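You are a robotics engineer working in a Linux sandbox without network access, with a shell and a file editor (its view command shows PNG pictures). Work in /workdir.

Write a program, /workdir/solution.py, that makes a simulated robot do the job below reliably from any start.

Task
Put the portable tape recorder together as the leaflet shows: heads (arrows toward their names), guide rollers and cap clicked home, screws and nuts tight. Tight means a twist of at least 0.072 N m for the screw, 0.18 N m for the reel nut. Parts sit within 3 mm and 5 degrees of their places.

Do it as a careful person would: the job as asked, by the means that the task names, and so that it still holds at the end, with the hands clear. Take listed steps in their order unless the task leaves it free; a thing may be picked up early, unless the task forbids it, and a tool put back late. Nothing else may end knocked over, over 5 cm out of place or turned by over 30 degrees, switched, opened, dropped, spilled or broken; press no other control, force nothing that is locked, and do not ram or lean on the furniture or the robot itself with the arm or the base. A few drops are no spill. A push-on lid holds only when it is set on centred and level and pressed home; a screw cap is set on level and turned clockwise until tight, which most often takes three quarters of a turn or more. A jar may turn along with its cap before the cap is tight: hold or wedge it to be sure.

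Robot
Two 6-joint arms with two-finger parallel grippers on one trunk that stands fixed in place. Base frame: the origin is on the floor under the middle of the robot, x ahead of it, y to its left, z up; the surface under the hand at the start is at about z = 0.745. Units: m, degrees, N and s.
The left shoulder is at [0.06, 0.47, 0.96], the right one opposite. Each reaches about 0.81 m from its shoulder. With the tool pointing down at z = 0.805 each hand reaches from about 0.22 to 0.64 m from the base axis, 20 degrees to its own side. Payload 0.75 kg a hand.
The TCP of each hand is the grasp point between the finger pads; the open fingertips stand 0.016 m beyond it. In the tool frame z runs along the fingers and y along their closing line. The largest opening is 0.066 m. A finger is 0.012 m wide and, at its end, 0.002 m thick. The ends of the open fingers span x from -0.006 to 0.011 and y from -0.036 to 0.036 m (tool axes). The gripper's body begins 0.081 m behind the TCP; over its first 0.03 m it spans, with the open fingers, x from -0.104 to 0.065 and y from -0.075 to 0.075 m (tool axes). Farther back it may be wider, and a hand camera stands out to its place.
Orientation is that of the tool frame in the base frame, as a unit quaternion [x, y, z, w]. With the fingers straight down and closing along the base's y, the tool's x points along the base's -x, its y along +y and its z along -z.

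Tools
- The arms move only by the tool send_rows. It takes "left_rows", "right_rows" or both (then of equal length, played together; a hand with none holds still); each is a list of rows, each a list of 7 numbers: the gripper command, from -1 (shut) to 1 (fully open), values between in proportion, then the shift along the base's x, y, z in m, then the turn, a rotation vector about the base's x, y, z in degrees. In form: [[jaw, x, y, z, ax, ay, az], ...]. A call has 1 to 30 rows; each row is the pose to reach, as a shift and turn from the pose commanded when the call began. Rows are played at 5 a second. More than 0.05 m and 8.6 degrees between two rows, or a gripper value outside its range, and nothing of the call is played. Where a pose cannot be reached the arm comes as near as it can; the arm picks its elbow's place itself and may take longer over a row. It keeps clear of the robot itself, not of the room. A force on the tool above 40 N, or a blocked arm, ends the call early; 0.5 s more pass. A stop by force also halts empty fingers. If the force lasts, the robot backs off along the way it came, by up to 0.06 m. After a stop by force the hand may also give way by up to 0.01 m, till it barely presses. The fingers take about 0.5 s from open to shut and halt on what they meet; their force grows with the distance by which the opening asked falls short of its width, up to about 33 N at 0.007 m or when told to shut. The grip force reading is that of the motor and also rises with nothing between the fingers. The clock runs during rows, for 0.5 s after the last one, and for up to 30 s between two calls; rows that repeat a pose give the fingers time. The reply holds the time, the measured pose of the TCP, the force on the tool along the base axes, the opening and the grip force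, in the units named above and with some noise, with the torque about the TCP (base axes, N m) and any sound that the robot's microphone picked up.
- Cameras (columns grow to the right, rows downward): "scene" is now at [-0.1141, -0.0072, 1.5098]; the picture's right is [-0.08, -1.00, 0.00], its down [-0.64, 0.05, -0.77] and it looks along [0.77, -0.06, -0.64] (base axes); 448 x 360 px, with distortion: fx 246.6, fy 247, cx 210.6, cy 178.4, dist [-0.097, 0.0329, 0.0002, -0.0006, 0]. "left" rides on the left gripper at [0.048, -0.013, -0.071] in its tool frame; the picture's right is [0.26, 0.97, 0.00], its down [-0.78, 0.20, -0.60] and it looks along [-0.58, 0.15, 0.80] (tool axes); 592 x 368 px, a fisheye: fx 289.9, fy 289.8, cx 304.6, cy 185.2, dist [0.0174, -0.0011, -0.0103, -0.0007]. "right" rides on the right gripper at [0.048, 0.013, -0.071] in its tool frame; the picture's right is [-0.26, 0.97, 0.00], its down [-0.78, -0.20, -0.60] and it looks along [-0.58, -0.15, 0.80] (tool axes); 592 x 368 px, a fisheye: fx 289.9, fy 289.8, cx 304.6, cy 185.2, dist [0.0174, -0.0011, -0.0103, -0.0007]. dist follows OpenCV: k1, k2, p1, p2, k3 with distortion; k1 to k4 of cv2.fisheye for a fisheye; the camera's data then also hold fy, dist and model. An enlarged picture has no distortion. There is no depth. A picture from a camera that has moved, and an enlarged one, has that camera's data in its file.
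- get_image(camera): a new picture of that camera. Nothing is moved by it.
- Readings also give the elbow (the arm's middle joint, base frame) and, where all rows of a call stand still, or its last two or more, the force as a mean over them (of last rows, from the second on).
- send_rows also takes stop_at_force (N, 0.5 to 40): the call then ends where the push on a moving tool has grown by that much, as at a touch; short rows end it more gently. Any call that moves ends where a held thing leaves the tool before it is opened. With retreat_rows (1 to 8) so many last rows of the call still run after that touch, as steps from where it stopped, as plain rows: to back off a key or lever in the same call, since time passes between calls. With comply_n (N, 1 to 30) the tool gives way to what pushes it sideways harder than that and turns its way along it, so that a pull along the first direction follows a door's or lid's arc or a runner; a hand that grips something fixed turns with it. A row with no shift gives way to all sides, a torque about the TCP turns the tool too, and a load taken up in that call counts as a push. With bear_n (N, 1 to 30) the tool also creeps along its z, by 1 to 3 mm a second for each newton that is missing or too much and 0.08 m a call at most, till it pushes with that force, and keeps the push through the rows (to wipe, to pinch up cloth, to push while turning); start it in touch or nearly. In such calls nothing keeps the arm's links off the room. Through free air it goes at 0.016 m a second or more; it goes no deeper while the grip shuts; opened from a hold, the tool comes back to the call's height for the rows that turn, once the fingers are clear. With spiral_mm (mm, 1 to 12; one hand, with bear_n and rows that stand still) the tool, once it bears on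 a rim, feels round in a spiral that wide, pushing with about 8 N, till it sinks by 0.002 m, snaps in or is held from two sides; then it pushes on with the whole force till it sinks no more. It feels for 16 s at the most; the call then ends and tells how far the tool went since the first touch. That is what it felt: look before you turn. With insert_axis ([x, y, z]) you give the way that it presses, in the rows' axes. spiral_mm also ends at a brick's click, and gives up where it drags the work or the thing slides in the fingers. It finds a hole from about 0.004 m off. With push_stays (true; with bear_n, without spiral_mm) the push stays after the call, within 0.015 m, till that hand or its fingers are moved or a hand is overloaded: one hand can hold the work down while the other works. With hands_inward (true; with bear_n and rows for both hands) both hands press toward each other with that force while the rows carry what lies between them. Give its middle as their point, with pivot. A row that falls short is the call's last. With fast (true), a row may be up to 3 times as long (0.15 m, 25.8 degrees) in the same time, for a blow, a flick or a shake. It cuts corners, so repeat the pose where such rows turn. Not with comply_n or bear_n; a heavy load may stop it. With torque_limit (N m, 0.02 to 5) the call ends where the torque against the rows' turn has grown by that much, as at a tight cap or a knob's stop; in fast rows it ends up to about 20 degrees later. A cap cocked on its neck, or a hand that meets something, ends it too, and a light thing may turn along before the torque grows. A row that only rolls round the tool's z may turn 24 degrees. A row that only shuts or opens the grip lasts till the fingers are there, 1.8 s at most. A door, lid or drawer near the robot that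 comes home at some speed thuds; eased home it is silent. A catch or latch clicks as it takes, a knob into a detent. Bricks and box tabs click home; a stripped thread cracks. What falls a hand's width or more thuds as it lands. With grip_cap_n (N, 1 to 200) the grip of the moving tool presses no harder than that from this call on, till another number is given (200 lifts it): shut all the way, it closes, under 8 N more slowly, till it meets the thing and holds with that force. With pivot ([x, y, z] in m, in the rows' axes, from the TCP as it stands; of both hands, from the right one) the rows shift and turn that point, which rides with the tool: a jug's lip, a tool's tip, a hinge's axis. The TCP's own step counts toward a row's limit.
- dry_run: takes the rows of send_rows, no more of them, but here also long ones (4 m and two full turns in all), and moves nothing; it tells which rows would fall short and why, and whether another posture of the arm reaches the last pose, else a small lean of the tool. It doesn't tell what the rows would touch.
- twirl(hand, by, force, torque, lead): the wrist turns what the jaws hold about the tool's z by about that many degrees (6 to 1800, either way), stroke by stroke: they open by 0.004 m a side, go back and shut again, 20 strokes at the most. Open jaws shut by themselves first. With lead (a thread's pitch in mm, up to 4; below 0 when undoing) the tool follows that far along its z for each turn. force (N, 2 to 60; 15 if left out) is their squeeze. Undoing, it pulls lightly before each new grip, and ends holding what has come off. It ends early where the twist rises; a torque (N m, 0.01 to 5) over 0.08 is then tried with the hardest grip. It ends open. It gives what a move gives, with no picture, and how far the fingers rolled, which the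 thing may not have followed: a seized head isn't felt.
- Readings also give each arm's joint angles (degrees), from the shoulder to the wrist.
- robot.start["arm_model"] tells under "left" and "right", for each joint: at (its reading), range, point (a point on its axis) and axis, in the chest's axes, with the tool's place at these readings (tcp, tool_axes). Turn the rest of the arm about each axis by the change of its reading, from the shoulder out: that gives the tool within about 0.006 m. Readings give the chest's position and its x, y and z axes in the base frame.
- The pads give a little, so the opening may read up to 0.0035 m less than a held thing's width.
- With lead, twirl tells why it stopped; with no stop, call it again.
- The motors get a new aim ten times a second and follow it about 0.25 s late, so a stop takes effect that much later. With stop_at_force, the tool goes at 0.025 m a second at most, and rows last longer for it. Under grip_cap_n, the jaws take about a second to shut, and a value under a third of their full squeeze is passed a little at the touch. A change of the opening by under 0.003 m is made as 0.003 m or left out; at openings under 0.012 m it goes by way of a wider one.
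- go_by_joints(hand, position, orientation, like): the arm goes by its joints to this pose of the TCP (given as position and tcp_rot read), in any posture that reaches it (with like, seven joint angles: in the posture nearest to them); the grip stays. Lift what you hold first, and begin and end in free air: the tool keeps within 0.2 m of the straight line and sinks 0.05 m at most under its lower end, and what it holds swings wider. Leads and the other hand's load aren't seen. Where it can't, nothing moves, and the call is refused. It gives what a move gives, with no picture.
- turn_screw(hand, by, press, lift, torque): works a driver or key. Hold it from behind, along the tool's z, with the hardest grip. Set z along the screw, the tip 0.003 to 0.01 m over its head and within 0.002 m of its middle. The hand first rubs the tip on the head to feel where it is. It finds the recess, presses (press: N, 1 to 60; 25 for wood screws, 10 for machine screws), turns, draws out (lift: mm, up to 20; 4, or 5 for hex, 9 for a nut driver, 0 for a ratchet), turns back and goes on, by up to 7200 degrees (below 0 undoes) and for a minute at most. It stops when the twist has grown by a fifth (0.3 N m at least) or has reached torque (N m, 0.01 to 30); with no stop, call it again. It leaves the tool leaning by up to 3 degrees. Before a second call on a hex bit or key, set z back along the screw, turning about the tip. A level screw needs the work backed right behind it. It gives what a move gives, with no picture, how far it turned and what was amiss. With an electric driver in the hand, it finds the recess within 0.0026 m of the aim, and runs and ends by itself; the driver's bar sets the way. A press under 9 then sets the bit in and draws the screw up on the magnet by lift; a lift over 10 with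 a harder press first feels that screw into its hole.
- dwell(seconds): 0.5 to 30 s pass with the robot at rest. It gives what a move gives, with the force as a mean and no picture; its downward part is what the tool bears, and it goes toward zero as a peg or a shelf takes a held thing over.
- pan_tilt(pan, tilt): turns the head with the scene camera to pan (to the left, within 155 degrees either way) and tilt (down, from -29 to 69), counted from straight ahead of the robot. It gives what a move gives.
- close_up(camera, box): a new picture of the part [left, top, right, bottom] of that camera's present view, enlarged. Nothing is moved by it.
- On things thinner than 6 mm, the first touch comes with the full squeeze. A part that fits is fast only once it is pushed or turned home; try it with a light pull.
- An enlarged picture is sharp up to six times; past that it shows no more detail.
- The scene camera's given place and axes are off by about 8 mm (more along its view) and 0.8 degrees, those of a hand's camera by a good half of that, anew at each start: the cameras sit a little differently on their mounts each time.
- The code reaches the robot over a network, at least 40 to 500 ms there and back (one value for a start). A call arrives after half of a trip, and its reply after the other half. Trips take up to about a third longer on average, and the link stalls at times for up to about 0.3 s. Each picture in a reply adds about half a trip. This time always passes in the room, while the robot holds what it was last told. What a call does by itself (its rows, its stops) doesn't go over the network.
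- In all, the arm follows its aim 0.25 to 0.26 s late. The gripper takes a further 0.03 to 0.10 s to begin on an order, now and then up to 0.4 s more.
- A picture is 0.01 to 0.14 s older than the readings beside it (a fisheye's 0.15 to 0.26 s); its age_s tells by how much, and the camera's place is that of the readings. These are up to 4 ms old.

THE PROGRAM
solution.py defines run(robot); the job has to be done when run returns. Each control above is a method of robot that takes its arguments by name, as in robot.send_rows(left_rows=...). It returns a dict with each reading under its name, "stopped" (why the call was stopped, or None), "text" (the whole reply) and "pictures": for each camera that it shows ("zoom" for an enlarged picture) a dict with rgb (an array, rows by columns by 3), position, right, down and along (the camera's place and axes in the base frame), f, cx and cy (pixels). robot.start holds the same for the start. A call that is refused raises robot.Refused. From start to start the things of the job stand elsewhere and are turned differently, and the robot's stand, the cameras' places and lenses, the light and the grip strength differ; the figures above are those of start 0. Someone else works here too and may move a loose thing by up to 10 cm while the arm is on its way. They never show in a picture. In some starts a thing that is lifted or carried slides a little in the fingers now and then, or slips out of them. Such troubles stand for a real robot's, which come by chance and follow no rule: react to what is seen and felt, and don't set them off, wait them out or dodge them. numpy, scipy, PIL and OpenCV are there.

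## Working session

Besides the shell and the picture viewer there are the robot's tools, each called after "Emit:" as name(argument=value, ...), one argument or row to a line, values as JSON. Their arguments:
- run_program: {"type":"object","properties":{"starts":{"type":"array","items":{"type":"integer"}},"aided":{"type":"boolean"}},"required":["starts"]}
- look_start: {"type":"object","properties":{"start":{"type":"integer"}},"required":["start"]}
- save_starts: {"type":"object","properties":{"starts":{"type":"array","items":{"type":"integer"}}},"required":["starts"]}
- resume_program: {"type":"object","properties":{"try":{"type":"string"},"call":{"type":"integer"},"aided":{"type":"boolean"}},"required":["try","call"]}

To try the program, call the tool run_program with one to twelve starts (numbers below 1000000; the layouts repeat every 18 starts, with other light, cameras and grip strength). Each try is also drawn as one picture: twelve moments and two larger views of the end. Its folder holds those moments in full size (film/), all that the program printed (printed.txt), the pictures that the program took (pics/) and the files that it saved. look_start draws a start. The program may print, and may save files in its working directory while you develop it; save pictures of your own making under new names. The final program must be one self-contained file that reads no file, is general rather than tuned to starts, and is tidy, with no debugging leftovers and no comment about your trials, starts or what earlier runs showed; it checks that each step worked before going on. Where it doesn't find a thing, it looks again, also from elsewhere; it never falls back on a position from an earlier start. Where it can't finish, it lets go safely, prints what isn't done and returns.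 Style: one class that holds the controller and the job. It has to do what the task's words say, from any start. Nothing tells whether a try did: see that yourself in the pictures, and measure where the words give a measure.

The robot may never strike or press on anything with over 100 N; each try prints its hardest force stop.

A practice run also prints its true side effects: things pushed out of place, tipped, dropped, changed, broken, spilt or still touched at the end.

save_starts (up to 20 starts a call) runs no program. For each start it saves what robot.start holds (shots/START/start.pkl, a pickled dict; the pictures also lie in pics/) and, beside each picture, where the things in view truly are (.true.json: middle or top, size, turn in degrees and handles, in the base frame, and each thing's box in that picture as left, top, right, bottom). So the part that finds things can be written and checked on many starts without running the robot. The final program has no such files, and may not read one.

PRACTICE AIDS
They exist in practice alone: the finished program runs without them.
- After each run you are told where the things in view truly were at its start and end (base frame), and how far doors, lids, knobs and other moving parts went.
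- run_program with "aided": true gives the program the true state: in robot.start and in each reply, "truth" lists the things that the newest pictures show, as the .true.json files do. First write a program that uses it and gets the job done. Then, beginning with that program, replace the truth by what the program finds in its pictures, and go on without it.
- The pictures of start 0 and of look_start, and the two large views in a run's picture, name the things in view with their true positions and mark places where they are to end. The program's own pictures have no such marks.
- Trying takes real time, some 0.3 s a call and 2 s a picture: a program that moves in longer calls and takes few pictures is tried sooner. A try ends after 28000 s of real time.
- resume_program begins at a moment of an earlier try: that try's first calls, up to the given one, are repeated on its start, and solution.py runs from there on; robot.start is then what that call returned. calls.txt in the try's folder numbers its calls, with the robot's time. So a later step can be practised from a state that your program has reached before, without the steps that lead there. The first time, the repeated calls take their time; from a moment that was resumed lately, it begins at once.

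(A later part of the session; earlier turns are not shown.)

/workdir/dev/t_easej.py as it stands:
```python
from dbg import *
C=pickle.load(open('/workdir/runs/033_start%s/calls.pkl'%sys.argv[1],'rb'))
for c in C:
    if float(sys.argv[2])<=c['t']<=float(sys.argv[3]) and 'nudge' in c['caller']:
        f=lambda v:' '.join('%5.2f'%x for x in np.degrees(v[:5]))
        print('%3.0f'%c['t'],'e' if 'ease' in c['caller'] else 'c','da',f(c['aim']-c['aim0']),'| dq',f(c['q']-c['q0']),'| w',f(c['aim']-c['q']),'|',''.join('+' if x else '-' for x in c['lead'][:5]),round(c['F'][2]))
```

```bash
cd /workdir; python3 - <<'E'
import glob,re
for n in ('218','223','230','231'):
    f=f'runs/034_start{n}/log.txt';out=[];print('-----',n)
    for l in open(f):
        if ' ease ' in l:
            v=[float(x) for x in re.findall(r'-?\d+\.?\d*',l.split('ease')[1])]
            out.append('%.1f,%.1f,%.0f/%d'%(v[0],v[1],v[2],v[-1]))
        if 'EASE' in l: print(l.split()[0],l.split()[2],' '.join(out));out=[]
        if 'screw 4' in l: break
E
grep -h -m1 "MEASURE head cover" runs/034*/log.txt | cut -c1-100; cd dev; sed -i 's#033_start%s#%s#' t_easej.py; python3 t_easej.py 034_start218 168 190
```

```text
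----- 218
209 False 0.0,0.8,34/-2 0.7,-1.4,33/-2 -1.1,-0.1,34/0 -0.6,-0.2,32/0 1.4,0.2,32/0 -0.7,0.1,33/0 -1.2,0.6,33/1 0.8,-1.6,33/-1 0.4,1.1,33/0 -1.6,0.5,34/0 -0.5,-0.7,32/0 1.3,-0.0,32/-1 -0.7,-1.2,32/0 0.4,-0.3,32/-1 -0.0,0.5,32/0 -0.3,0.3,32/-2 -0.5,0.1,32/-1 -1.4,1.1,32/1 1.4,-1.6,31/-1 0.2,-0.1,31/0 0.0,0.1,30/-1 -0.3,0.4,30/0 -0.5,0.6,30/0 -0.9,-0.2,29/0 -0.8,-0.1,28/0 -0.9,-0.5,27/0 -0.9,-0.9,27/-1 -0.8,-0.8,26/1 -0.9,-1.1,27/-2 -0.8,-1.0,27/0 -0.8,-0.4,27/0 -0.8,-0.2,27/1 -0.7,-0.1,26/1 -0.8,0.3,25/-1 -0.9,0.6,25/2 -0.8,0.9,23/1 -0.6,0.7,23/1 -0.1,-1.7,19/-1 -0.1,-2.2,18/1 -0.1,-1.2,15/1 -0.2,0.4,14/2 -0.3,1.1,12/1 -0.7,0.8,9/2 -0.6,-0.4,8/0 -0.7,-0.0,7/1 -0.6,0.4,5/6 -0.6,0.3,5/3 -0.6,0.4,5/6 -0.6,0.5,5/6 -0.6,0.5,5/3
269 True 0.5,-0.3,33/-2 -0.9,1.1,34/-1 -0.3,-0.5,34/-1 -2.4,1.5,34/1 0.8,-0.1,32/-1 0.8,-0.3,33/-2 0.5,-0.1,33/-1 0.1,0.1,32/-1 -2.3,-0.4,29/-1 -0.7,0.5,29/0 -0.6,0.0,29/0 -0.5,-0.7,30/-1 -0.4,0.7,27/2 -0.3,-0.7,27/-2 -0.7,0.7,27/0 -0.3,-1.1,27/-1 -0.4,-0.3,27/0 -0.5,-0.2,27/0 -0.5,0.4,26/0 -0.4,0.3,25/0 -0.2,-0.7,25/0 -0.4,-1.0,23/0 -0.6,0.6,22/0 -0.5,2.8,20/1 -0.6,0.5,17/1 -0.3,-1.3,14/0 -0.5,0.0,13/0 -0.4,1.1,12/1 -0.4,1.9,10/1 -0.5,0.8,9/3 -0.2,0.4,8/2 -0.3,0.5,8/4 -0.3,0.6,8/6 -0.2,0.6,8/5 -0.3,0.8,8/4 -0.3,0.9,8/5 -0.7,1.3,4/2 -0.6,1.0,3/-1 -0.7,0.9,3/1 -0.5,0.6,3/-2 -0.7,0.5,3/0 -0.1,-0.1,3/0 0.3,-0.2,3/-2 0.3,-0.1,3/4
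----- 223
238 False 0.6,-1.5,35/-2 -2.1,1.1,36/0 -0.0,-0.5,34/0 0.1,-0.7,34/-1 0.3,-0.9,34/-2 -0.0,1.6,34/0 0.4,0.3,33/0 0.8,-0.9,32/-2 0.8,-0.9,33/-1 -0.7,-0.7,33/-1 -0.9,1.6,34/-2 0.3,-1.5,35/-1 -2.1,1.3,36/0 -0.2,1.4,35/0 0.8,-0.1,35/1 -0.4,0.4,35/0 0.4,-1.2,35/0 -0.4,-0.1,34/-2 -0.7,0.2,33/0 -0.1,-0.2,32/1 -0.0,-0.4,32/0 -0.1,-0.2,32/-1 -0.1,-0.2,32/0 -0.6,0.2,32/1 0.8,-1.3,30/1 0.2,-0.9,30/1 -1.9,1.8,29/1 -0.8,-1.7,28/-1 -0.8,-2.1,27/0 -0.5,-0.3,28/1 -0.5,0.3,27/0 -0.7,0.2,27/0 -0.6,0.0,27/1 -0.5,0.1,27/-1 -0.5,0.1,27/0 -0.4,0.3,27/0 -0.8,-0.2,26/2 -0.7,-1.1,25/1 -0.6,-1.0,24/1 -0.5,-0.1,23/2 -0.7,0.4,21/1 -0.6,0.6,19/2 -0.6,0.4,16/1 -0.9,-0.5,15/2 -0.6,-0.9,13/2 -0.5,-1.4,11/3 -0.5,-1.4,11/6 -0.7,0.4,8/2 -0.8,0.7,7/2 -0.9,0.9,6/3
294 True 0.6,-1.0,33/-2 0.8,-0.7,33/-2 -1.5,0.4,34/0 -0.7,1.1,34/1 0.9,-1.1,33/0 0.8,-1.0,33/-1 -1.7,0.5,33/0 1.0,-0.1,33/0 0.6,-0.5,34/-1 -2.7,1.5,34/0 0.3,-1.1,33/1 1.5,0.1,32/-2 -1.7,0.5,33/1 0.5,-0.2,31/0 -0.3,0.0,30/0 -0.9,-0.0,30/0 0.4,-0.5,29/0 0.4,-0.7,29/0 0.3,-0.8,29/-1 0.3,-1.0,28/-1 -1.4,0.8,28/0 0.3,-1.1,27/-2 -1.2,0.6,27/1 0.3,-1.2,27/-2 0.2,1.3,27/2 -0.3,-1.3,25/-1 0.2,-1.7,25/-1 -2.0,1.4,22/1 0.2,-0.6,20/0 -0.7,-0.0,20/1 0.0,-0.3,17/0 0.1,-0.7,15/0 0.2,-1.1,11/-1 -0.1,0.9,10/0 -0.8,2.3,11/2 -0.1,-0.2,8/1 -0.3,-0.1,8/2 -0.4,0.4,7/4 -0.2,-0.1,3/2 -0.3,0.2,3/3 -0.4,0.4,3/4
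----- 230
243 False 0.5,1.8,35/0 -0.1,-0.6,34/-1 -0.3,-1.6,34/-2 0.2,-0.8,34/-1 0.3,-0.5,35/-1 -0.4,0.8,35/-1 0.3,0.7,35/0 0.8,1.1,35/0 0.7,0.0,35/0 0.7,-0.0,35/0 -1.1,-1.6,34/-1 0.0,1.5,34/0 -0.2,0.6,33/1 0.5,-1.6,32/-1 -0.1,-1.7,33/-2 0.0,1.1,34/0 1.7,1.1,34/2 0.5,0.3,32/1 -0.0,-0.3,31/3 0.0,-0.4,30/2 0.1,-0.3,31/1 0.1,-0.3,31/1 0.2,0.1,30/0 0.4,0.8,30/1 0.5,-0.2,30/2 0.5,-0.2,30/2 0.5,-0.2,30/3 -0.1,0.0,31/2 0.1,0.8,30/4 -0.2,0.9,29/4 0.2,-0.8,28/1 0.2,-1.5,27/1 0.3,-1.5,26/1 0.6,-1.7,25/1 0.3,-0.3,23/-1 0.3,0.3,21/1 0.6,1.0,18/1 0.6,1.6,17/1 0.4,-1.8,14/0 0.5,-1.7,12/1 0.6,-0.0,10/2 1.1,0.4,10/2 1.0,0.4,10/4 1.0,0.8,9/5 1.3,0.6,9/4 1.3,0.4,9/5 1.3,0.3,8/4 1.4,-0.3,8/3 1.2,-0.6,8/4 1.4,-0.5,8/4
304 True -0.1,0.2,34/-1 0.3,1.5,34/-1 -0.6,-1.9,31/0 -0.2,1.5,33/0 -0.5,0.9,32/0 -0.5,0.9,32/0 0.8,0.6,33/0 -0.3,-1.6,31/-1 -0.0,1.4,31/0 -0.2,1.0,30/0 -0.2,-1.3,30/0 -0.1,-1.1,30/-1 0.1,0.7,30/0 -0.1,1.5,30/1 -0.1,1.5,30/0 0.1,-1.4,30/0 -0.6,0.4,30/0 -0.5,1.0,30/1 -0.1,0.4,30/1 -0.0,0.4,30/1 0.7,-0.1,28/2 0.7,-0.3,28/0 0.8,-1.0,26/-1 0.8,-0.9,24/-1 0.7,-0.7,22/1 0.9,0.4,19/1 0.8,0.5,18/0 0.7,1.0,18/1 0.8,0.8,16/1 0.8,-1.3,12/1 0.4,-1.4,9/0 0.8,-0.3,8/3 0.8,0.2,8/3 0.9,1.3,8/5 0.9,0.8,8/3 1.1,0.8,7/3 0.7,0.8,4/2 0.8,0.9,4/2 0.6,1.0,4/3 0.6,1.0,4/3 0.7,1.1,4/3 0.7,1.1,3/4
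----- 231
215 True -1.0,0.0,31/0 -0.2,-1.1,30/-1 -0.5,-1.0,30/-1 -0.7,-0.6,30/-2 -0.4,-0.4,31/-1 0.9,1.3,31/0 0.8,1.1,31/0 0.6,-1.5,31/0 0.5,-0.2,30/0 -1.1,0.8,30/0 0.6,-0.9,30/-1 1.0,0.6,30/1 -1.4,-0.7,30/0 0.8,1.0,30/1 0.0,-2.1,30/-1 -0.5,-1.0,30/-1 -0.5,-0.2,28/-1 -0.2,0.1,27/-2 1.8,0.6,27/0 -0.1,1.0,27/0 -0.5,-0.5,27/-1 -0.5,-0.9,25/-1 -0.4,-0.8,23/0 1.7,2.0,22/1 -0.2,-0.5,19/0 0.1,-0.1,18/0 -1.1,-2.1,12/0 -0.7,-0.3,10/-1 1.0,1.2,10/0 1.5,0.9,8/1 1.5,1.7,8/2 -0.2,-0.6,6/1 -0.2,-0.4,4/1 -0.2,-0.5,2/2 0.2,-0.1,1/1
   217   MEASURE head cover True 0.9 [-0.1 -0.3  0.1] yaw 0.02 tilt 0.17 truth [(np.float64(0.5), 0.
   227   MEASURE head cover True 0.91 [-0.5  2.6  0.8] yaw 0.81 tilt 0.49 truth [(np.float64(0.5), 1
   274   MEASURE head cover True 0.98 [2.4 0.4 1.8] yaw 0.08 tilt 0.03 truth [(np.float64(0.5), 0.0,
   303   MEASURE head cover True 0.94 [-0.8  0.6  0.4] yaw 0.05 tilt 0.09 truth [(np.float64(0.5), 0
   214   MEASURE head cover True 0.94 [-0.5  0.7  0.9] yaw -0.05 tilt 0.35 truth [(np.float64(0.5), 
   255   MEASURE head cover True 0.88 [ 0.8 -0.7  0.7] yaw 0.07 tilt 0.35 truth [(np.float64(0.5), 0
   298   MEASURE head cover True 0.95 [-0.3  1.7  0.4] yaw 0.27 tilt 0.36 truth [(np.float64(0.5), 0
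   205   MEASURE head cover True 0.73 [-0.5  1.6  0.8] yaw 1.61 tilt 0.19 truth [(np.float64(0.5), 1
   315   MEASURE head cover True 0.9 [0.5 1.4 1.1] yaw -0.6 tilt 0.61 truth [(np.float64(0.5), -1.0,
   308   MEASURE head cover True 0.97 [0.1 2.3 0.4] yaw -1.11 tilt 0.26 truth [(np.float64(0.5), -1.
   218   MEASURE head cover True 0.94 [1.4 0.7 1.4] yaw 0.14 tilt 0.35 truth [(np.float64(0.5), 0.0,
   339   MEASURE head cover True 0.92 [-1.1  1.4  1.3] yaw -0.78 tilt 0.29 truth [(np.float64(0.5), 
168 e da  0.00  0.75  0.00 -0.27 -0.53 | dq -0.00 -0.01 -0.01  0.15 -0.51 | w  0.11 -1.59 -0.40 -0.04 -0.27 | +++-- 0
169 e da  0.00  0.00  0.03 -0.18  0.28 | dq -0.00 -0.02  0.31 -0.04 -0.26 | w  0.12 -1.57 -0.68 -0.17  0.28 | +++-+ 0
170 e da  0.00  0.02  0.06 -0.11 -0.01 | dq -0.02  0.03 -0.01 -0.41  0.26 | w  0.13 -1.58 -0.61  0.14  0.00 | +++-+ 0
171 e da  0.00  0.06  0.00  0.50 -0.38 | dq  0.05 -0.02 -0.21  0.26 -0.09 | w  0.09 -1.50 -0.40  0.38 -0.28 | ++++- 0
172 e da  0.00  0.00  0.08 -0.28  0.03 | dq  0.01  0.00  0.01  0.01 -0.17 | w  0.08 -1.50 -0.33  0.10 -0.09 | +++-- 1
172 e da  0.00  0.00  0.03 -0.08  0.40 | dq -0.02 -0.04  0.07  0.04  0.66 | w  0.10 -1.46 -0.37 -0.02 -0.34 | +++-+ -1
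173 e da  0.00  0.05  0.00 -0.08 -0.57 | dq  0.01  0.03 -0.07 -0.39 -0.46 | w  0.09 -1.44 -0.30  0.29 -0.44 | +++-- 0
174 e da  0.00  0.01  0.07  0.46  0.01 | dq -0.01 -0.03  0.09  0.51 -0.32 | w  0.10 -1.39 -0.32  0.25 -0.11 | ++++- 0
175 e da  0.00  0.00  0.01 -0.39  0.47 | dq  0.01  0.02  0.12 -0.03  0.23 | w  0.09 -1.42 -0.43 -0.11  0.13 | +++-+ 0
176 e da  0.00  0.02  0.02 -0.17 -0.23 | dq -0.02 -0.03  0.09 -0.40  0.09 | w  0.10 -1.37 -0.50  0.12 -0.19 | +++-- -1
177 e da  0.00  0.06  0.00  0.44 -0.22 | dq  0.03  0.05 -0.09  0.50 -0.03 | w  0.08 -1.36 -0.41  0.06 -0.39 | ++++- 0
178 e da  0.00  0.02  0.00 -0.48 -0.11 | dq -0.01 -0.02  0.05 -0.32 -0.04 | w  0.09 -1.31 -0.46 -0.09 -0.46 | +++-- -1
179 e da  0.00  0.10  0.00  0.26 -0.15 | dq  0.01  0.01 -0.06 -0.07 -0.14 | w  0.09 -1.22 -0.40  0.23 -0.47 | ++++- 0
179 e da  0.00  0.06  0.06  0.09 -0.03 | dq  0.01  0.01 -0.00  0.08 -0.01 | w  0.08 -1.17 -0.33  0.25 -0.49 | ++++- -2
180 e da  0.00  0.06  0.07  0.01 -0.03 | dq  0.00 -0.01 -0.00  0.04  0.00 | w  0.08 -1.10 -0.26  0.22 -0.52 | ++++- -1
181 e da  0.00  0.05  0.07 -0.03 -0.02 | dq  0.01  0.02 -0.03  0.00 -0.30 | w  0.07 -1.07 -0.16  0.19 -0.24 | ++++- 1
182 e da  0.00  0.00  0.02 -0.26  0.51 | dq -0.01  0.00  0.20 -0.05  0.70 | w  0.08 -1.07 -0.34 -0.02 -0.44 | +++-+ -1
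183 e da  0.00  0.07  0.00  0.03 -0.67 | dq -0.00  0.04  0.01 -0.00 -0.50 | w  0.09 -1.05 -0.35  0.01 -0.60 | +++-- 0
184 e da  0.00  0.09  0.05  0.03 -0.11 | dq  0.00  0.10 -0.10  0.00  0.00 | w  0.09 -1.05 -0.20  0.04 -0.71 | +++-- -1
185 e da  0.00  0.09  0.05  0.03 -0.11 | dq  0.00  0.04 -0.08  0.01 -0.03 | w  0.08 -1.00 -0.07  0.05 -0.79 | +++-- 0
186 e da  0.00  0.03  0.10  0.03 -0.03 | dq -0.00  0.02  0.00 -0.00 -0.08 | w  0.09 -0.99  0.03  0.09 -0.74 | +++-- 0
186 e da  0.00  0.00  0.05  0.24  0.28 | dq  0.04  0.12 -0.01  0.11  0.02 | w  0.05 -1.11  0.09  0.22 -0.48 | +++++ 0
187 e da  0.00  0.00  0.04 -0.35  0.04 | dq -0.01  0.02  0.10 -0.00 -0.11 | w  0.06 -1.13  0.04 -0.14 -0.33 | +++-+ 0
188 e da  0.00  0.00  0.06 -0.12  0.02 | dq  0.01  0.02  0.20  0.06 -0.21 | w  0.05 -1.14 -0.11 -0.32 -0.10 | +++-+ 0
189 e da  0.00  0.00  0.04 -0.19 -0.00 | dq  0.12  0.01  0.01 -0.24  0.03 | w -0.07 -1.15 -0.08 -0.26 -0.13 | +++-+ -1
190 e da  0.00  0.00  0.04 -0.24 -0.24 | dq  0.18  0.01 -0.02 -0.50 -0.02 | w -0.25 -1.16 -0.01 -0.00 -0.35 | +++-- 1
```

```bash
cd /workdir; grep -v '##' runs/034_start227/log.txt | awk '$1>=150 && $1<=202' | cut -c1-170; grep -v '##' runs/034_start230/log.txt | awk '$1>=308 && $1<=420' | grep -vE "settle|look|state" | cut -c1-150
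```

```text
   160   settle 13 calls, miss [ 0.3 -0.5 -1.2] of 0.6 Fz 0.6
   164   settle 4 calls, miss [ 0.   0.3 -0.7] of 0.6 Fz 0.2
   164   second 0.91 [-0.2  0.1  0.9  0.1 -1.4 -0.1]
   166   grip 0 -> 32.6 32.9
   177 look left -> v012
   177   held 0.97 grip at [ 3.1  0.  10.1] slid [-0.09  0.03 -0.12] [ 0.7 -0.6  0.1] gap 32.6
   177   rec False 0.00 0.00 0 [ 0.  0.  0. -0.  0.  0.]
   177 MISHAP head cover: the recorder is not where it was
   177    in ['run', 'advance', 'insert', 'offer', 'sight_both']
   189 look left -> v013
   189   held 0.92 grip at [ 2.1  0.2 10.1] slid [-0.99  0.15 -0.04] [-0.   0.7 -0.3] gap 32.6
   191   settle 1 calls, miss [-0.7 -1.3  2.1] of 2 Fz 1.6
   193   grip 42 -> 42.7 0.1
   196   grip 52.7 -> 52.5 0.0
   202 overview [1914  690] -> v014
   202   spot 0.88 [506.9  -8.4 811.4] -90.92
   202   things 0.74 emeel:1.47 emeel:1.37 reble:1.51 reble:1.36 block:1.43 hever:1.23 scver:1.03 guler:1.38 guler:1.28 piler:1.29 renut:1.33 renut:1.32 rocap:1.35 screw:
   202   things 0.81 
   202 SURVEY 19 rec [512.9  -1.8 814.5] -91.32 err [ 0.1 -0.2  0.1 -0.4  0.5 -3.5] [-1.2 -0.4  0.1  3.3  1.3 -0.8] [-6.7  8.6  0.   0.  -0.  -0.4] cpu 111.53 MB 332
   202 ===== head cover 3 insert
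   202 state at call 101
   308   rec True 0.81 184 [ 0.3  0.  -0.3  0.1  0.1 -0.1]
   308   MEASURE head cover True 0.97 [0.1 2.3 0.4] yaw -1.11 tilt 0.26 truth [(np.float64(0.5), -1.0, 2)]
   308 ===== head cover 3 finish
   308 ===== screw 4 insert
   308 TAKE screw left lean -55 cost 1.2 rise 0.0 last True end [533.9 151.5 832.9] -104 0 tilts 26 55 cpu 73.47
   316   rest screw True 0.79 0.6 moved [-8.3  4.9 -0. ] at [413.9 157.8 748.7] tilt 81.0
   316 TAKE screw left lean -45 cost 2.6 rise 0.0 last True end [533.9 151.5 832.9] 36 0 tilts 36 45 cpu 75.9
   325   rest screw False 0.7 0.14 moved [-8.5 10.6 -0.1] at [301.  186.5 748.8] tilt 81.01
   332   rest screw True 0.64 0.41 moved [-0.4  3.3 -0.3] at [309.1 179.2 748.6] tilt 81.0
   332 TAKE screw left lean -55 cost 2.9 rise 0.0 last True end [533.9 151.5 832.9] -104 0 tilts 26 55 cpu 80.02
   343   rest screw True 0.65 0.45 moved [ 7.9 -4.4 -0.1] at [317.  174.9 748.5] tilt 81.04
   343 TAKE screw left lean 85 cost 3.64 rise 0.0 last False end [417.1 175.1 747.1] -135 81 tilts 4 4 cpu 82.97
   352   rest screw True 0.74 0.43 moved [-1.4 -0.5 -0.1] at [412.5 157.3 748.6] tilt 81.01
   378   grip 0 -> 7.8 33.4
   386   held 0.76 grip at [ 3.6 -0.  11.6] slid [ 0.33 -0.   -0.52] [-0.   0.4 -0.1] gap 7.8
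   392   grip 18 -> 17.3 0.1
   394 TAKE screw left lean -35 cost 3.54 rise 0.0 last True end [533.9 151.5 832.9] 36 0 tilts 46 35 cpu 88.87
   407   rest screw True 0.79 0.69 moved [0.24 0.54 0.06] at [410.2 168.5 748.8] tilt 81.04
   420 ENOUGH
   420 END 1 done; mishaps 0 cpu 90.18 MB 291
```

```bash
cd /workdir; ls runs | tail -15; cat solution.py; wc dev/src/*.py; cat dev/src/f_job.py
```

```text
033_start212
033_start213
033_start215
034_start216
034_start217
034_start218
034_start219
034_start221
034_start222
034_start223
034_start225
034_start227
034_start230
034_start231
034_start233
import sys
sys.path.insert(0,'/workdir/dev')
from x_screws3 import run
   166    852   6343 dev/src/a_geom.py
   283   2120  15009 dev/src/b_shapes.py
   502   3935  30375 dev/src/c_vision.py
   205   1476  11685 dev/src/d_plan.py
   643   4080  35853 dev/src/e_robot.py
   430   2637  23049 dev/src/f_job.py
  2229  15100 122314 total

    # ---- bringing a held part onto its seat

    def over(self, seat, goal, height):
        """The tool's pose that holds the part so high (mm) over its goal."""
        return self.recorder() @ shift(z=height) @ goal @ inv(self.held.pose)

    def aside(self, seat):
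        """The shift from a seat's axis toward the hole of the loose part that has to be passed on the way there."""
        mouth = seat.pose @ shift(z=seat.clear)
        for thing in self.things:
            if thing.seat and thing.name == seat.through:
                return shift(*0.7 * (self.recorder() @ (thing.pose @ inv(thing.seat.pose) @ mouth - mouth))[:2, 3] / MM)
        return np.eye(4)

    def height_above(self, hand, goal):
        """How far (mm) the held part is above its goal."""
        return (self.tool(hand) @ self.held.pose - self.recorder() @ goal)[2, 3] / MM

    def sight_both(self, hand, seat, loose):
        view = self.look(hand)
        if not self.sight_held(view, loose):
            raise Mishap(f"the {seat.name} sits askew in the fingers")
        if not self.sight_recorder(view):
            raise Mishap("the recorder is not where it was")
        for thing in self.things:
            if thing.seat and thing.name == seat.through:
                self.measure(view, thing)

    def offer(self, hand, seat, goal):
        """Holds the part in line with its seat, just clear of the pin or hole."""
        self.travel(hand, self.over(seat, goal, seat.clear + 20))
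        self.offered = SimpleNamespace(thing=self.held, seat=seat, pose=shift(z=seat.rest) @ goal, hand=hand)
        for loose, height, within in ((True, 7, 1), (False, 3, 0.5)):
            self.sight_both(hand, seat, loose)
            if np.linalg.norm(wrist_of(hand, self.over(seat, goal, seat.rest))) > SAFE_REACH + (1 if seat.through else 6) * MM:
                raise Mishap(f"the {seat.name} has turned in the fingers, and its place is now out of reach")
            self.settle(hand, self.aside(seat) @ self.over(seat, goal, seat.clear + height), within, 6)

    def ease(self, hand, seat, goal):
        """Lowers a screw or the cover by small steps and with a light touch, since a push tips the one and drags the other.
        A screw draws the cover into line, and feels round for its hole where it is caught. False if it does not get down."""
        spots = [(0, 0), *disc(0.9, corners=6), *disc(1.6, corners=8)]
        for _ in range(50):
            height, load = self.height_above(hand, goal), self.reply[hand + "_ft_force"][2]
            spots = spots[int(load > 3.8):]
            if height < seat.rest + (3.5 if load > 3.8 else 1.5) or not spots:
                break
            aim = shift(*spots[0]) @ (self.aside(seat) if height > seat.clear - 2 else np.eye(4)) @ self.over(seat, goal, height)
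            miss = self.tip_miss(hand, aim)[:2]
            astray = np.hypot(*miss)
            step = 2.6 if seat.rest + 4 < height < seat.clear - 5 else np.clip(2 - 2 * astray, 0.4, 1.3)
            self.nudge(hand, shift(*miss * (astray < 0.4), -np.clip(4.8 - load, 0, step)) @ aim, sinking=True)
        return self.height_above(hand, goal) < seat.rest + 3.5

    def slide(self, hand, seat, goal):
        """Lowers the held part to where it rests; False if it does not get there. A part that is caught at the mouth is
        moved in circles; farther down it is pushed harder."""
        radii, pushes, mouth = [1.2, 2.2, 3], [6, 10, 15], seat.clear - 4
        for depth in (0.5, 2.8):
            self.creep(hand, self.over(seat, goal, max(seat.clear - depth, seat.rest)), 0.6, 4)
        while (height := self.height_above(hand, goal)) > seat.rest + 1:
            self.check_grip(hand, self.held)
            self.follow(hand, line(self.over(seat, goal, height), self.over(seat, goal, max(height - 5, seat.rest - 3)), 2))
            now = self.height_above(hand, goal)
            if now > max(height - 1.5, seat.rest + 1):
                if now > mouth and radii:
                    circle = disc(radii.pop(0), corners=8)
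                    spots = (*circle / 2, *circle, (0, 0))
                    self.follow(hand, [shift(*spot) @ self.over(seat, goal, now - 1) for spot in spots], pushes=3)
                elif now <= mouth and pushes:
                    self.follow(hand, [self.over(seat, goal, now - 1)] * 3, pushes=pushes.pop(0))
                else:
                    return now < seat.rest + 3.5
        return True

    def press(self, hand, most):
        """Pushes straight down ever harder, till a snap is heard."""
        aim = self.tool(hand)
        for push in np.linspace(10, most, 5):
            if self.snapped or self.follow(hand, [aim] * 3, pushes=push - np.array([4, 2, 0])):
                break
            aim[2, 3] = self.tool(hand)[2, 3]
        self.follow(hand, [self.tool(hand)] * 2)
        return self.snapped

    def press_in(self, hand, seat, goal):
        """Presses the held part into its catch, setting it straight before each push; False if it stands on the rim."""
        for most in (26, 30, 34):
            self.sight_both(hand, seat, most > 26)
            if most > 26 and self.height_above(hand, goal) > seat.clear - 2:
                return False
            self.settle(hand, self.over(seat, goal, min(self.height_above(hand, goal), seat.rest)), 0.7, 4)
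            self.held.latched = self.press(hand, most)
            if self.held.latched:
                break
        if self.held.latched and self.held.kind.period == 360:
            self.sight_both(hand, seat, True)
            self.follow(hand, [self.over(seat, goal, self.height_above(hand, goal))] * 4, pushes=(4, 4, 8, 12))
        return True

    def swing(self, hand, seat, by, drop=0, push=0):
        """Turns the gripped part about its seat's axis."""
        start, centre = self.tool(hand), (self.recorder() @ seat.pose)[:3, 3]
        shares = np.linspace(0, 1, int(abs(by) / 8) + 3)[1:]
        self.follow(hand, [shift(z=-drop * share) @ swung(start, centre, by * share) for share in shares], pushes=push)

    def retake(self, thing):
        """Lifts a part off its seat, to be put on anew."""
        stroke = self.plan_stroke(thing, self.upright(thing), abs(TURNS))
        self.clasp(thing, stroke)
        goal = thing.seat.pose @ turn("z", yaw_of(thing.pose))
        self.offered = SimpleNamespace(thing=thing, seat=thing.seat, pose=thing.pose, hand=stroke.hand)
        thing.pose, thing.seat, self.held = inv(self.tool(stroke.hand)) @ self.pose_of(thing), None, thing
        thing.pose[1, 3] -= (thing.pose @ thing.kind.holds[0])[1, 3]
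        self.lift(stroke.hand, 12)
        return stroke.hand, goal

    def insert(self, seat):
        """Fetches a part and slides it onto its seat; there it is clicked in, or a nut is started on its thread."""
        hand, goal = self.retake(self.thing_on(seat)) if self.thing_on(seat) else self.fetch(seat)
        thing, gently, self.snapped = self.held, seat.name in ("head cover", "screw"), False
        clicks = seat.task == "click" and (thing.kind.period < 360 or abs(yaw_of(goal)) < 15)
        for _ in range(5 if seat.through else 3):
            self.offer(hand, seat, goal)
            if (self.ease if gently else self.slide)(hand, seat, goal) and (not clicks or self.press_in(hand, seat, goal)):
                break
            self.lift(hand, seat.clear + 5 - self.height_above(hand, goal))
        else:
            raise Mishap(f"the {seat.name} does not go onto its place")
        if not gently:
            if seat.task == "screw":
                self.swing(hand, seat, -50, 1, 4)
            self.follow(hand, [self.tool(hand)])
        self.release(hand)
        thing.pose, thing.seat = inv(self.recorder()) @ thing.pose, seat
        self.inspect(hand, thing)
        if not self.lodged(seat):
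            raise Mishap(f"the {seat.name} stands on the rim of its hole")
        self.leg, self.offered, self.barred = None, None, []

    # ---- working on a part that is on its seat

    def height_of(self, thing):
        return (thing.pose - thing.seat.pose)[2, 3] / MM

    def lodged(self, seat):
        """The part on a seat, unless it is a screw that has not gone down its hole."""
        thing = self.thing_on(seat)
        return None if thing and seat.through and self.height_of(thing) > seat.rest + 3.5 else thing

    def upright(self, thing):
        """The pose in the world that a fitted part has when it stands straight on its seat."""
        yaw = yaw_of(thing.pose) * (thing.kind.period > 90)
        return self.recorder() @ thing.seat.pose @ shift(z=self.height_of(thing)) @ turn("z", yaw)

    def measure(self, view, thing):
        """Measures how a part sits on its seat; False if it does not show there."""
        part, guess, cover = thing.kind, self.upright(thing), thing.name == "head cover"
        doubts = [spread((0.5, 0.5, 2), (2, 2, 5))] * 2
        if cover:  # it has play on its pillars
            guess[:2, 3] = (self.recorder() @ thing.pose)[:2, 3]
            doubts = spread(1.3, (0.5, 0.5, 1.3)), spread(3, (1, 1, 3))
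        elif thing.seat.through:
            doubts[1] = spread((1, 1, 5), 7)
        found = fit_either(self.restated(view, thing), part.shape, guess, *doubts)
        if thing.seat.task == "click" and part.period == 360 and not thing.latched:
            self.paint(view, view.hand)
            found = find(view, part, [np.eye(4)], guess[:3, 3], 0.002, ((1, 1, 2), (5, 5, 6)), 2)
        pose = inv(self.recorder()) @ found.pose
        shows = (found.score > (0.25 if thing.latched else 0.42) and found.points >= 35 * cover
                 and np.linalg.norm((pose - thing.seat.pose)[:2, 3]) < (6 if cover else 4) * MM and tilt_of(pose) < 14)
        if shows:
            thing.pose = pose
        return shows

    def inspect(self, hand, thing):
        """Looks at a part on its seat. One that is not there is struck off."""
        view = self.look(hand)
        self.sight_recorder(view)
        if not self.measure(view, thing):
            self.offered = SimpleNamespace(thing=thing, seat=thing.seat, pose=thing.pose, hand=hand)
            self.things = [other for other in self.things if other is not thing]
            raise Mishap(f"the {thing.name} does not show on its place")

    def plan_stroke(self, thing, pose, penalty):
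        stroke = best_stroke(thing.kind, pose, self.reliefs(thing), penalty, thing.kind.period < 90)
        if not np.isfinite(stroke.cost):
            raise Mishap(f"the {thing.name} cannot be gripped on its place")
        return stroke

    def clasp(self, thing, stroke):
        """Grips a fitted part."""
        hand = stroke.hand
        self.travel(hand, shift(z=22) @ self.upright(thing) @ stroke.grasp, min(thing.kind.width + 9, 66))
        self.inspect(hand, thing)
        self.settle(hand, shift(z=8) @ self.upright(thing) @ stroke.grasp, 0.8)
        self.settle(hand, self.upright(thing) @ stroke.grasp, 0.7, 4)
        self.grip(hand, 0)
        self.check_grip(hand, thing)

    def unclasp(self, hand, thing):
        self.grip(hand, min(thing.kind.width + 9, 66))
        self.lift(hand, 22)
        self.inspect(hand, thing)

    def set_home(self, thing):
        """Sees that a loosely fitting part is all the way down."""
        if self.height_of(thing) > 2.5:
            stroke = self.plan_stroke(thing, self.upright(thing), abs(TURNS))
            self.clasp(thing, stroke)
            self.follow(stroke.hand, line(self.tool(stroke.hand), shift(z=-self.height_of(thing)) @ self.tool(stroke.hand), 1), pushes=6)
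            thing.pose[2, 3] = thing.seat.pose[2, 3] + MM
            self.unclasp(stroke.hand, thing)
        if self.height_of(thing) > 2.8:
            raise Mishap(f"the {thing.name} does not go all the way down")

    def aim_head(self, thing):
        """Turns a head's arrow toward its name, or as far that way as the hand can; once there, presses it home."""
        left = abs(wrapped(yaw_of(thing.pose) + TURNS))
        stroke = self.plan_stroke(thing, self.upright(thing), left / 40 + 2 * (left > 7) + abs(TURNS) / 500)
        self.clasp(thing, stroke)
        left, self.snapped = wrapped(yaw_of(thing.pose) + stroke.by), False
        by = stroke.by - left * (abs(left) < 12)
        self.swing(stroke.hand, thing.seat, by + np.sign(by), 0, 2)
        thing.pose = thing.pose @ turn("z", by)
        if abs(left) < 12 and not thing.latched and self.press(stroke.hand, 32):
            thing.latched, thing.pose[2, 3] = True, thing.seat.pose[2, 3]
        self.unclasp(stroke.hand, thing)

    def push_home(self, thing):
        """Presses on a part from above with the fingertips."""
        gap = 14 if thing.name == "guide roller" else 1
        top = shift(z=corners_of(thing.kind.shape)[:, 2].max() / MM)
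        grasps = tools_for((top @ turn("z", np.arange(0, 360, 10)))[:, None], LEANS, 0.01).reshape(-1, 4, 4)
        tools = shift(z=2) @ self.upright(thing) @ grasps
        costs = np.array([tool_costs(hand, tools, self.reliefs(), gap, push=CLICK) for hand in HANDS])
        if not np.isfinite(costs.min()):
            raise Mishap(f"the top of the {thing.name} is out of reach")
        hand, grasp, self.snapped = HANDS[costs.min(1).argmin()], grasps[costs.min(0).argmin()], False
        self.travel(hand, shift(z=20) @ self.upright(thing) @ grasp, 40)
        self.inspect(hand, thing)
        self.settle(hand, shift(z=4) @ self.upright(thing) @ grasp, 0.8, gap=gap)
        self.creep(hand, shift(z=-2) @ self.upright(thing) @ grasp, 0.8)
        if self.press(hand, 22 if thing.latched else 37):
            thing.latched, thing.pose[2, 3] = True, thing.seat.pose[2, 3]
        self.lift(hand, 22)
        self.grip(hand, 40)
        self.inspect(hand, thing)

    def click(self, thing):
        """Sees that a part is clicked home, and that a head's arrow points at its name. A part that stays down after
        two of the hardest pushes is home, even if its snap was not heard."""
        head, twists, pushes = thing.kind.period == 360, 0, 0
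        while twists + pushes < 6:
            askew = abs(wrapped(yaw_of(thing.pose))) * head
            thing.latched |= pushes > 1 and askew < 10 and self.height_of(thing) < 1.5
            aimed = askew < (2.5 if twists < 2 else 4)
            if thing.latched and aimed and (pushes or head * tilt_of(thing.pose) < 2):
                return
            if thing.latched and not aimed or head and not thing.latched and (askew > 10 or twists < pushes):
                self.aim_head(thing)
                twists += 1
            else:
                self.push_home(thing)
                pushes += 1
        raise Mishap(f"the {thing.name} does not click home")

    def tighten(self, thing):
        """Turns a screw or nut clockwise, stroke by stroke, till it withstands ever more twist three times running, or till
        it has been turned on well past the length of its thread, with the fingers slipping on it."""
        seat, (lowest, twist) = thing.seat, THREADS[thing.name]
        penalty = np.where(TURNS < 0, 200 / abs(TURNS + 0.01), np.inf)
        stroke = self.plan_stroke(thing, shift(z=lowest + 0.7) @ self.recorder() @ seat.pose, penalty)
        hand, angles = stroke.hand, np.linspace(0, stroke.by, 2 * int(-stroke.by / 16) + 3)

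        def tool(angle, up=0):
            return shift(z=up + max(lowest - self.height_of(thing), 0)) @ self.upright(thing) @ turn("z", angle) @ stroke.grasp

        self.clasp(thing, stroke)
        advance, left, streak, withstood = -stroke.by / 360 * seat.pitch, seat.rest + 2, 0, False
        for count in itertools.count(1):
            left = min(left, self.height_of(thing) + 2.5)
            thing.pose[2, 3] -= np.clip(self.height_of(thing), 0, advance) * MM
            path = [tool(angle) for angle in angles]
            stopped = self.follow(hand, path[1:], 0, pushes=2, torque_limit=twist + 0.025 * streak) or ""
            reached = np.argmin([np.linalg.norm(apart(each, self.tool(hand))[3:]) for each in path])
            streak = (streak + 1) * ("torque" in stopped and self.height_of(thing) < 1.5)
            withstood |= streak > 0
            if self.holds(hand, thing):
                left -= advance
            elif stopped and self.height_of(thing) < 0.7 and reached > len(path) / 2:
                left -= advance / 2
            if left < 0 or streak > 2 or count * advance > seat.rest + 5 or not self.lodged(seat):
                break
            self.glide(hand, [tool(angle, 5) for angle in angles[reached::-2]] + [tool(0, 3)] * 2, thing.kind.width + 12, fast=True)
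            if count % 4 == 0:
                self.inspect(hand, thing)
            self.creep(hand, tool(0), 1, 3)
        self.unclasp(hand, thing)
        if self.height_of(thing) > 2 or not withstood and (left > 0 or thing.name == "reel nut"):
            raise Mishap(f"the {thing.name} is not tight yet")

    # ---- bringing the recorder within reach

    def berth(self):
        """A pose nearer to the robot and square to it, to which only loose parts are in the recorder's way; None if there is none."""
        here = self.recorder()
        fixed = [body for thing in self.things if thing.name in CLUTTER for body in placed(thing.kind.shape, thing.pose)]
        relief, way = reliefs_of(self.floor, fixed)[1], -unit(here[:2, 3])
        for length in np.arange(np.clip(np.hypot(*here[:2, 3]) / MM - 520, 25, 130), 5, -5):
            berth = shift(*way * length) @ here @ turn("z", -wrapped(yaw_of(here), 90))
            outline = carry(berth, level(np.vstack([np.linspace((-150, y), (150, y), 60) for y in (-117, 105)]), 0))
            if np.percentile(heights_at(relief, outline), 90) < TABLE + 3 * MM:
                return berth
        return None

    def clear_way(self, berth):
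        """Sets aside the parts that the recorder would run into, or come too near to."""
        case = np.vstack([level(oblong(-150, 150, -117, 105), z) for z in (-69, 4)])
        swept = lump(np.vstack([carry(self.recorder(), case), carry(berth, case)]))
        arrived = reliefs_of(self.floor * 0, placed(RECORDER.shape, shift(x=-20) @ berth))[2]
        for thing in [thing for thing in self.things if thing.name in KINDS and not thing.seat]:
            if heights_at(arrived, carry(thing.pose, footprint(thing.kind))).any():
                self.set_aside(thing, swept)

    def tow(self, berth):
        """Draws the recorder along the table with both hands, by a pair of its pins."""
        pins = pin_grasps(self.recorder(), self.reliefs())
        if not np.isfinite(pins.cost):
            raise Mishap("the recorder's pins are out of reach")
        for hand, grasp in pins.grasps.items():
            self.travel(hand, shift(z=30) @ self.recorder() @ grasp, 24, hand == HANDS[0])
            self.sight_recorder(self.look(hand))
            self.settle(hand, self.recorder() @ grasp, 1, 5)
            self.grip(hand, 0)
            if self.gap(hand) < 2:
                raise Mishap("the pin is not between the fingers")
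        ways = {hand: ((berth - self.recorder()) @ grasp)[:3, 3] for hand, grasp in pins.grasps.items()}
        self.play({hand: [frame(origin=share * (way + TOW_LAG * unit(way))) @ tool_at(hand, self.arms[hand].aim)
                          for share in np.linspace(0, 1, 31)[1:]] for hand, way in ways.items()})
        for hand in HANDS:
            self.follow(hand, [self.tool(hand)])
        for hand in HANDS:
            self.grip(hand, 24)
            self.lift(hand, 35)

    def draw_nearer(self):
        """Brings the recorder's seats within easy reach, as far as there is room."""
        for _ in range(4):
            berth = None if within_reach(self.recorder(), self.floor) else self.berth()
            if berth is None:
                break
            self.clear_way(berth)
            self.tow(berth)
            self.survey()
        self.moored = True

    # ---- the job

    def next_seat(self):
        """The first seat in the leaflet's order that needs work. Screws and nuts are started in pairs, then tightened."""
        for step in LEAFLET:
            unfinished = [seat for seat in step if not (self.thing_on(seat) and self.thing_on(seat).done)]
            if unfinished:
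                return min(unfinished, key=lambda seat: seat.task == "screw" and bool(self.lodged(seat)))
        return None

    def advance(self, seat):
        thing = self.lodged(seat)
        if thing:
            {"set": self.set_home, "click": self.click, "screw": self.tighten}[seat.task](thing)
            thing.done = True
        elif self.moored:
            self.insert(seat)
        else:
            self.draw_nearer()

    def let_go(self):
        """Puts what is held back where it was taken, and opens and raises the hands."""
        if self.held and self.leg and self.holds(self.leg.hand, self.held):
            with suppress(Mishap):
                self.lift(self.leg.hand, 40)
                self.put_down(self.leg.hand, self.leg.start)
                self.offered = None
        self.things, self.held = [thing for thing in self.things if thing is not self.held], None
        for hand in HANDS:
            if not self.arms[hand].parked:
                self.grip(hand, min(self.gap(hand) + 10, 66))
                self.follow(hand, line(self.tool(hand), shift(z=30) @ self.tool(hand), 7))

    def recover(self):
        """Frees the hands and takes stock. A part that was lost over its seat may have landed on it."""
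        self.let_go()
        self.barred += [self.leg] * bool(self.leg)
        offered, self.offered, self.leg = self.offered, None, None
        if offered:
            thing = offered.thing
            thing.seat, thing.pose = offered.seat, offered.pose
            self.things = [other for other in self.things if other is not thing] + [thing]
            with suppress(Mishap):
                self.hover(offered.hand, self.pose_of(thing)[:3, 3], backs=(70, 100))
                self.inspect(offered.hand, thing)
            self.offered = None
        self.survey()

    def run(self):
        """Works through the leaflet. After a mishap it takes stock and goes on from what it then finds."""
        self.reply = self.robot.pan_tilt(pan=0, tilt=48)
        mishaps, shaken = Counter(), True
        while (seat := self.next_seat()) and mishaps[id(seat)] < 8:
            try:
                if shaken:
                    self.recover()
                else:
                    self.advance(seat)
                shaken = False
            except (Mishap, self.robot.Refused, ValueError) as mishap:
                print(f"{seat.name}: {mishap}")
                mishaps[id(seat)] += 1
                shaken = True
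        if self.next_seat():
            self.let_go()
            print("Not done:", ", ".join(seat.name for seat in SEATS if not (self.thing_on(seat) and self.thing_on(seat).done)))
        for hand in HANDS:
            self.park(hand)


def run(robot):
    Assembler(robot).run()
```

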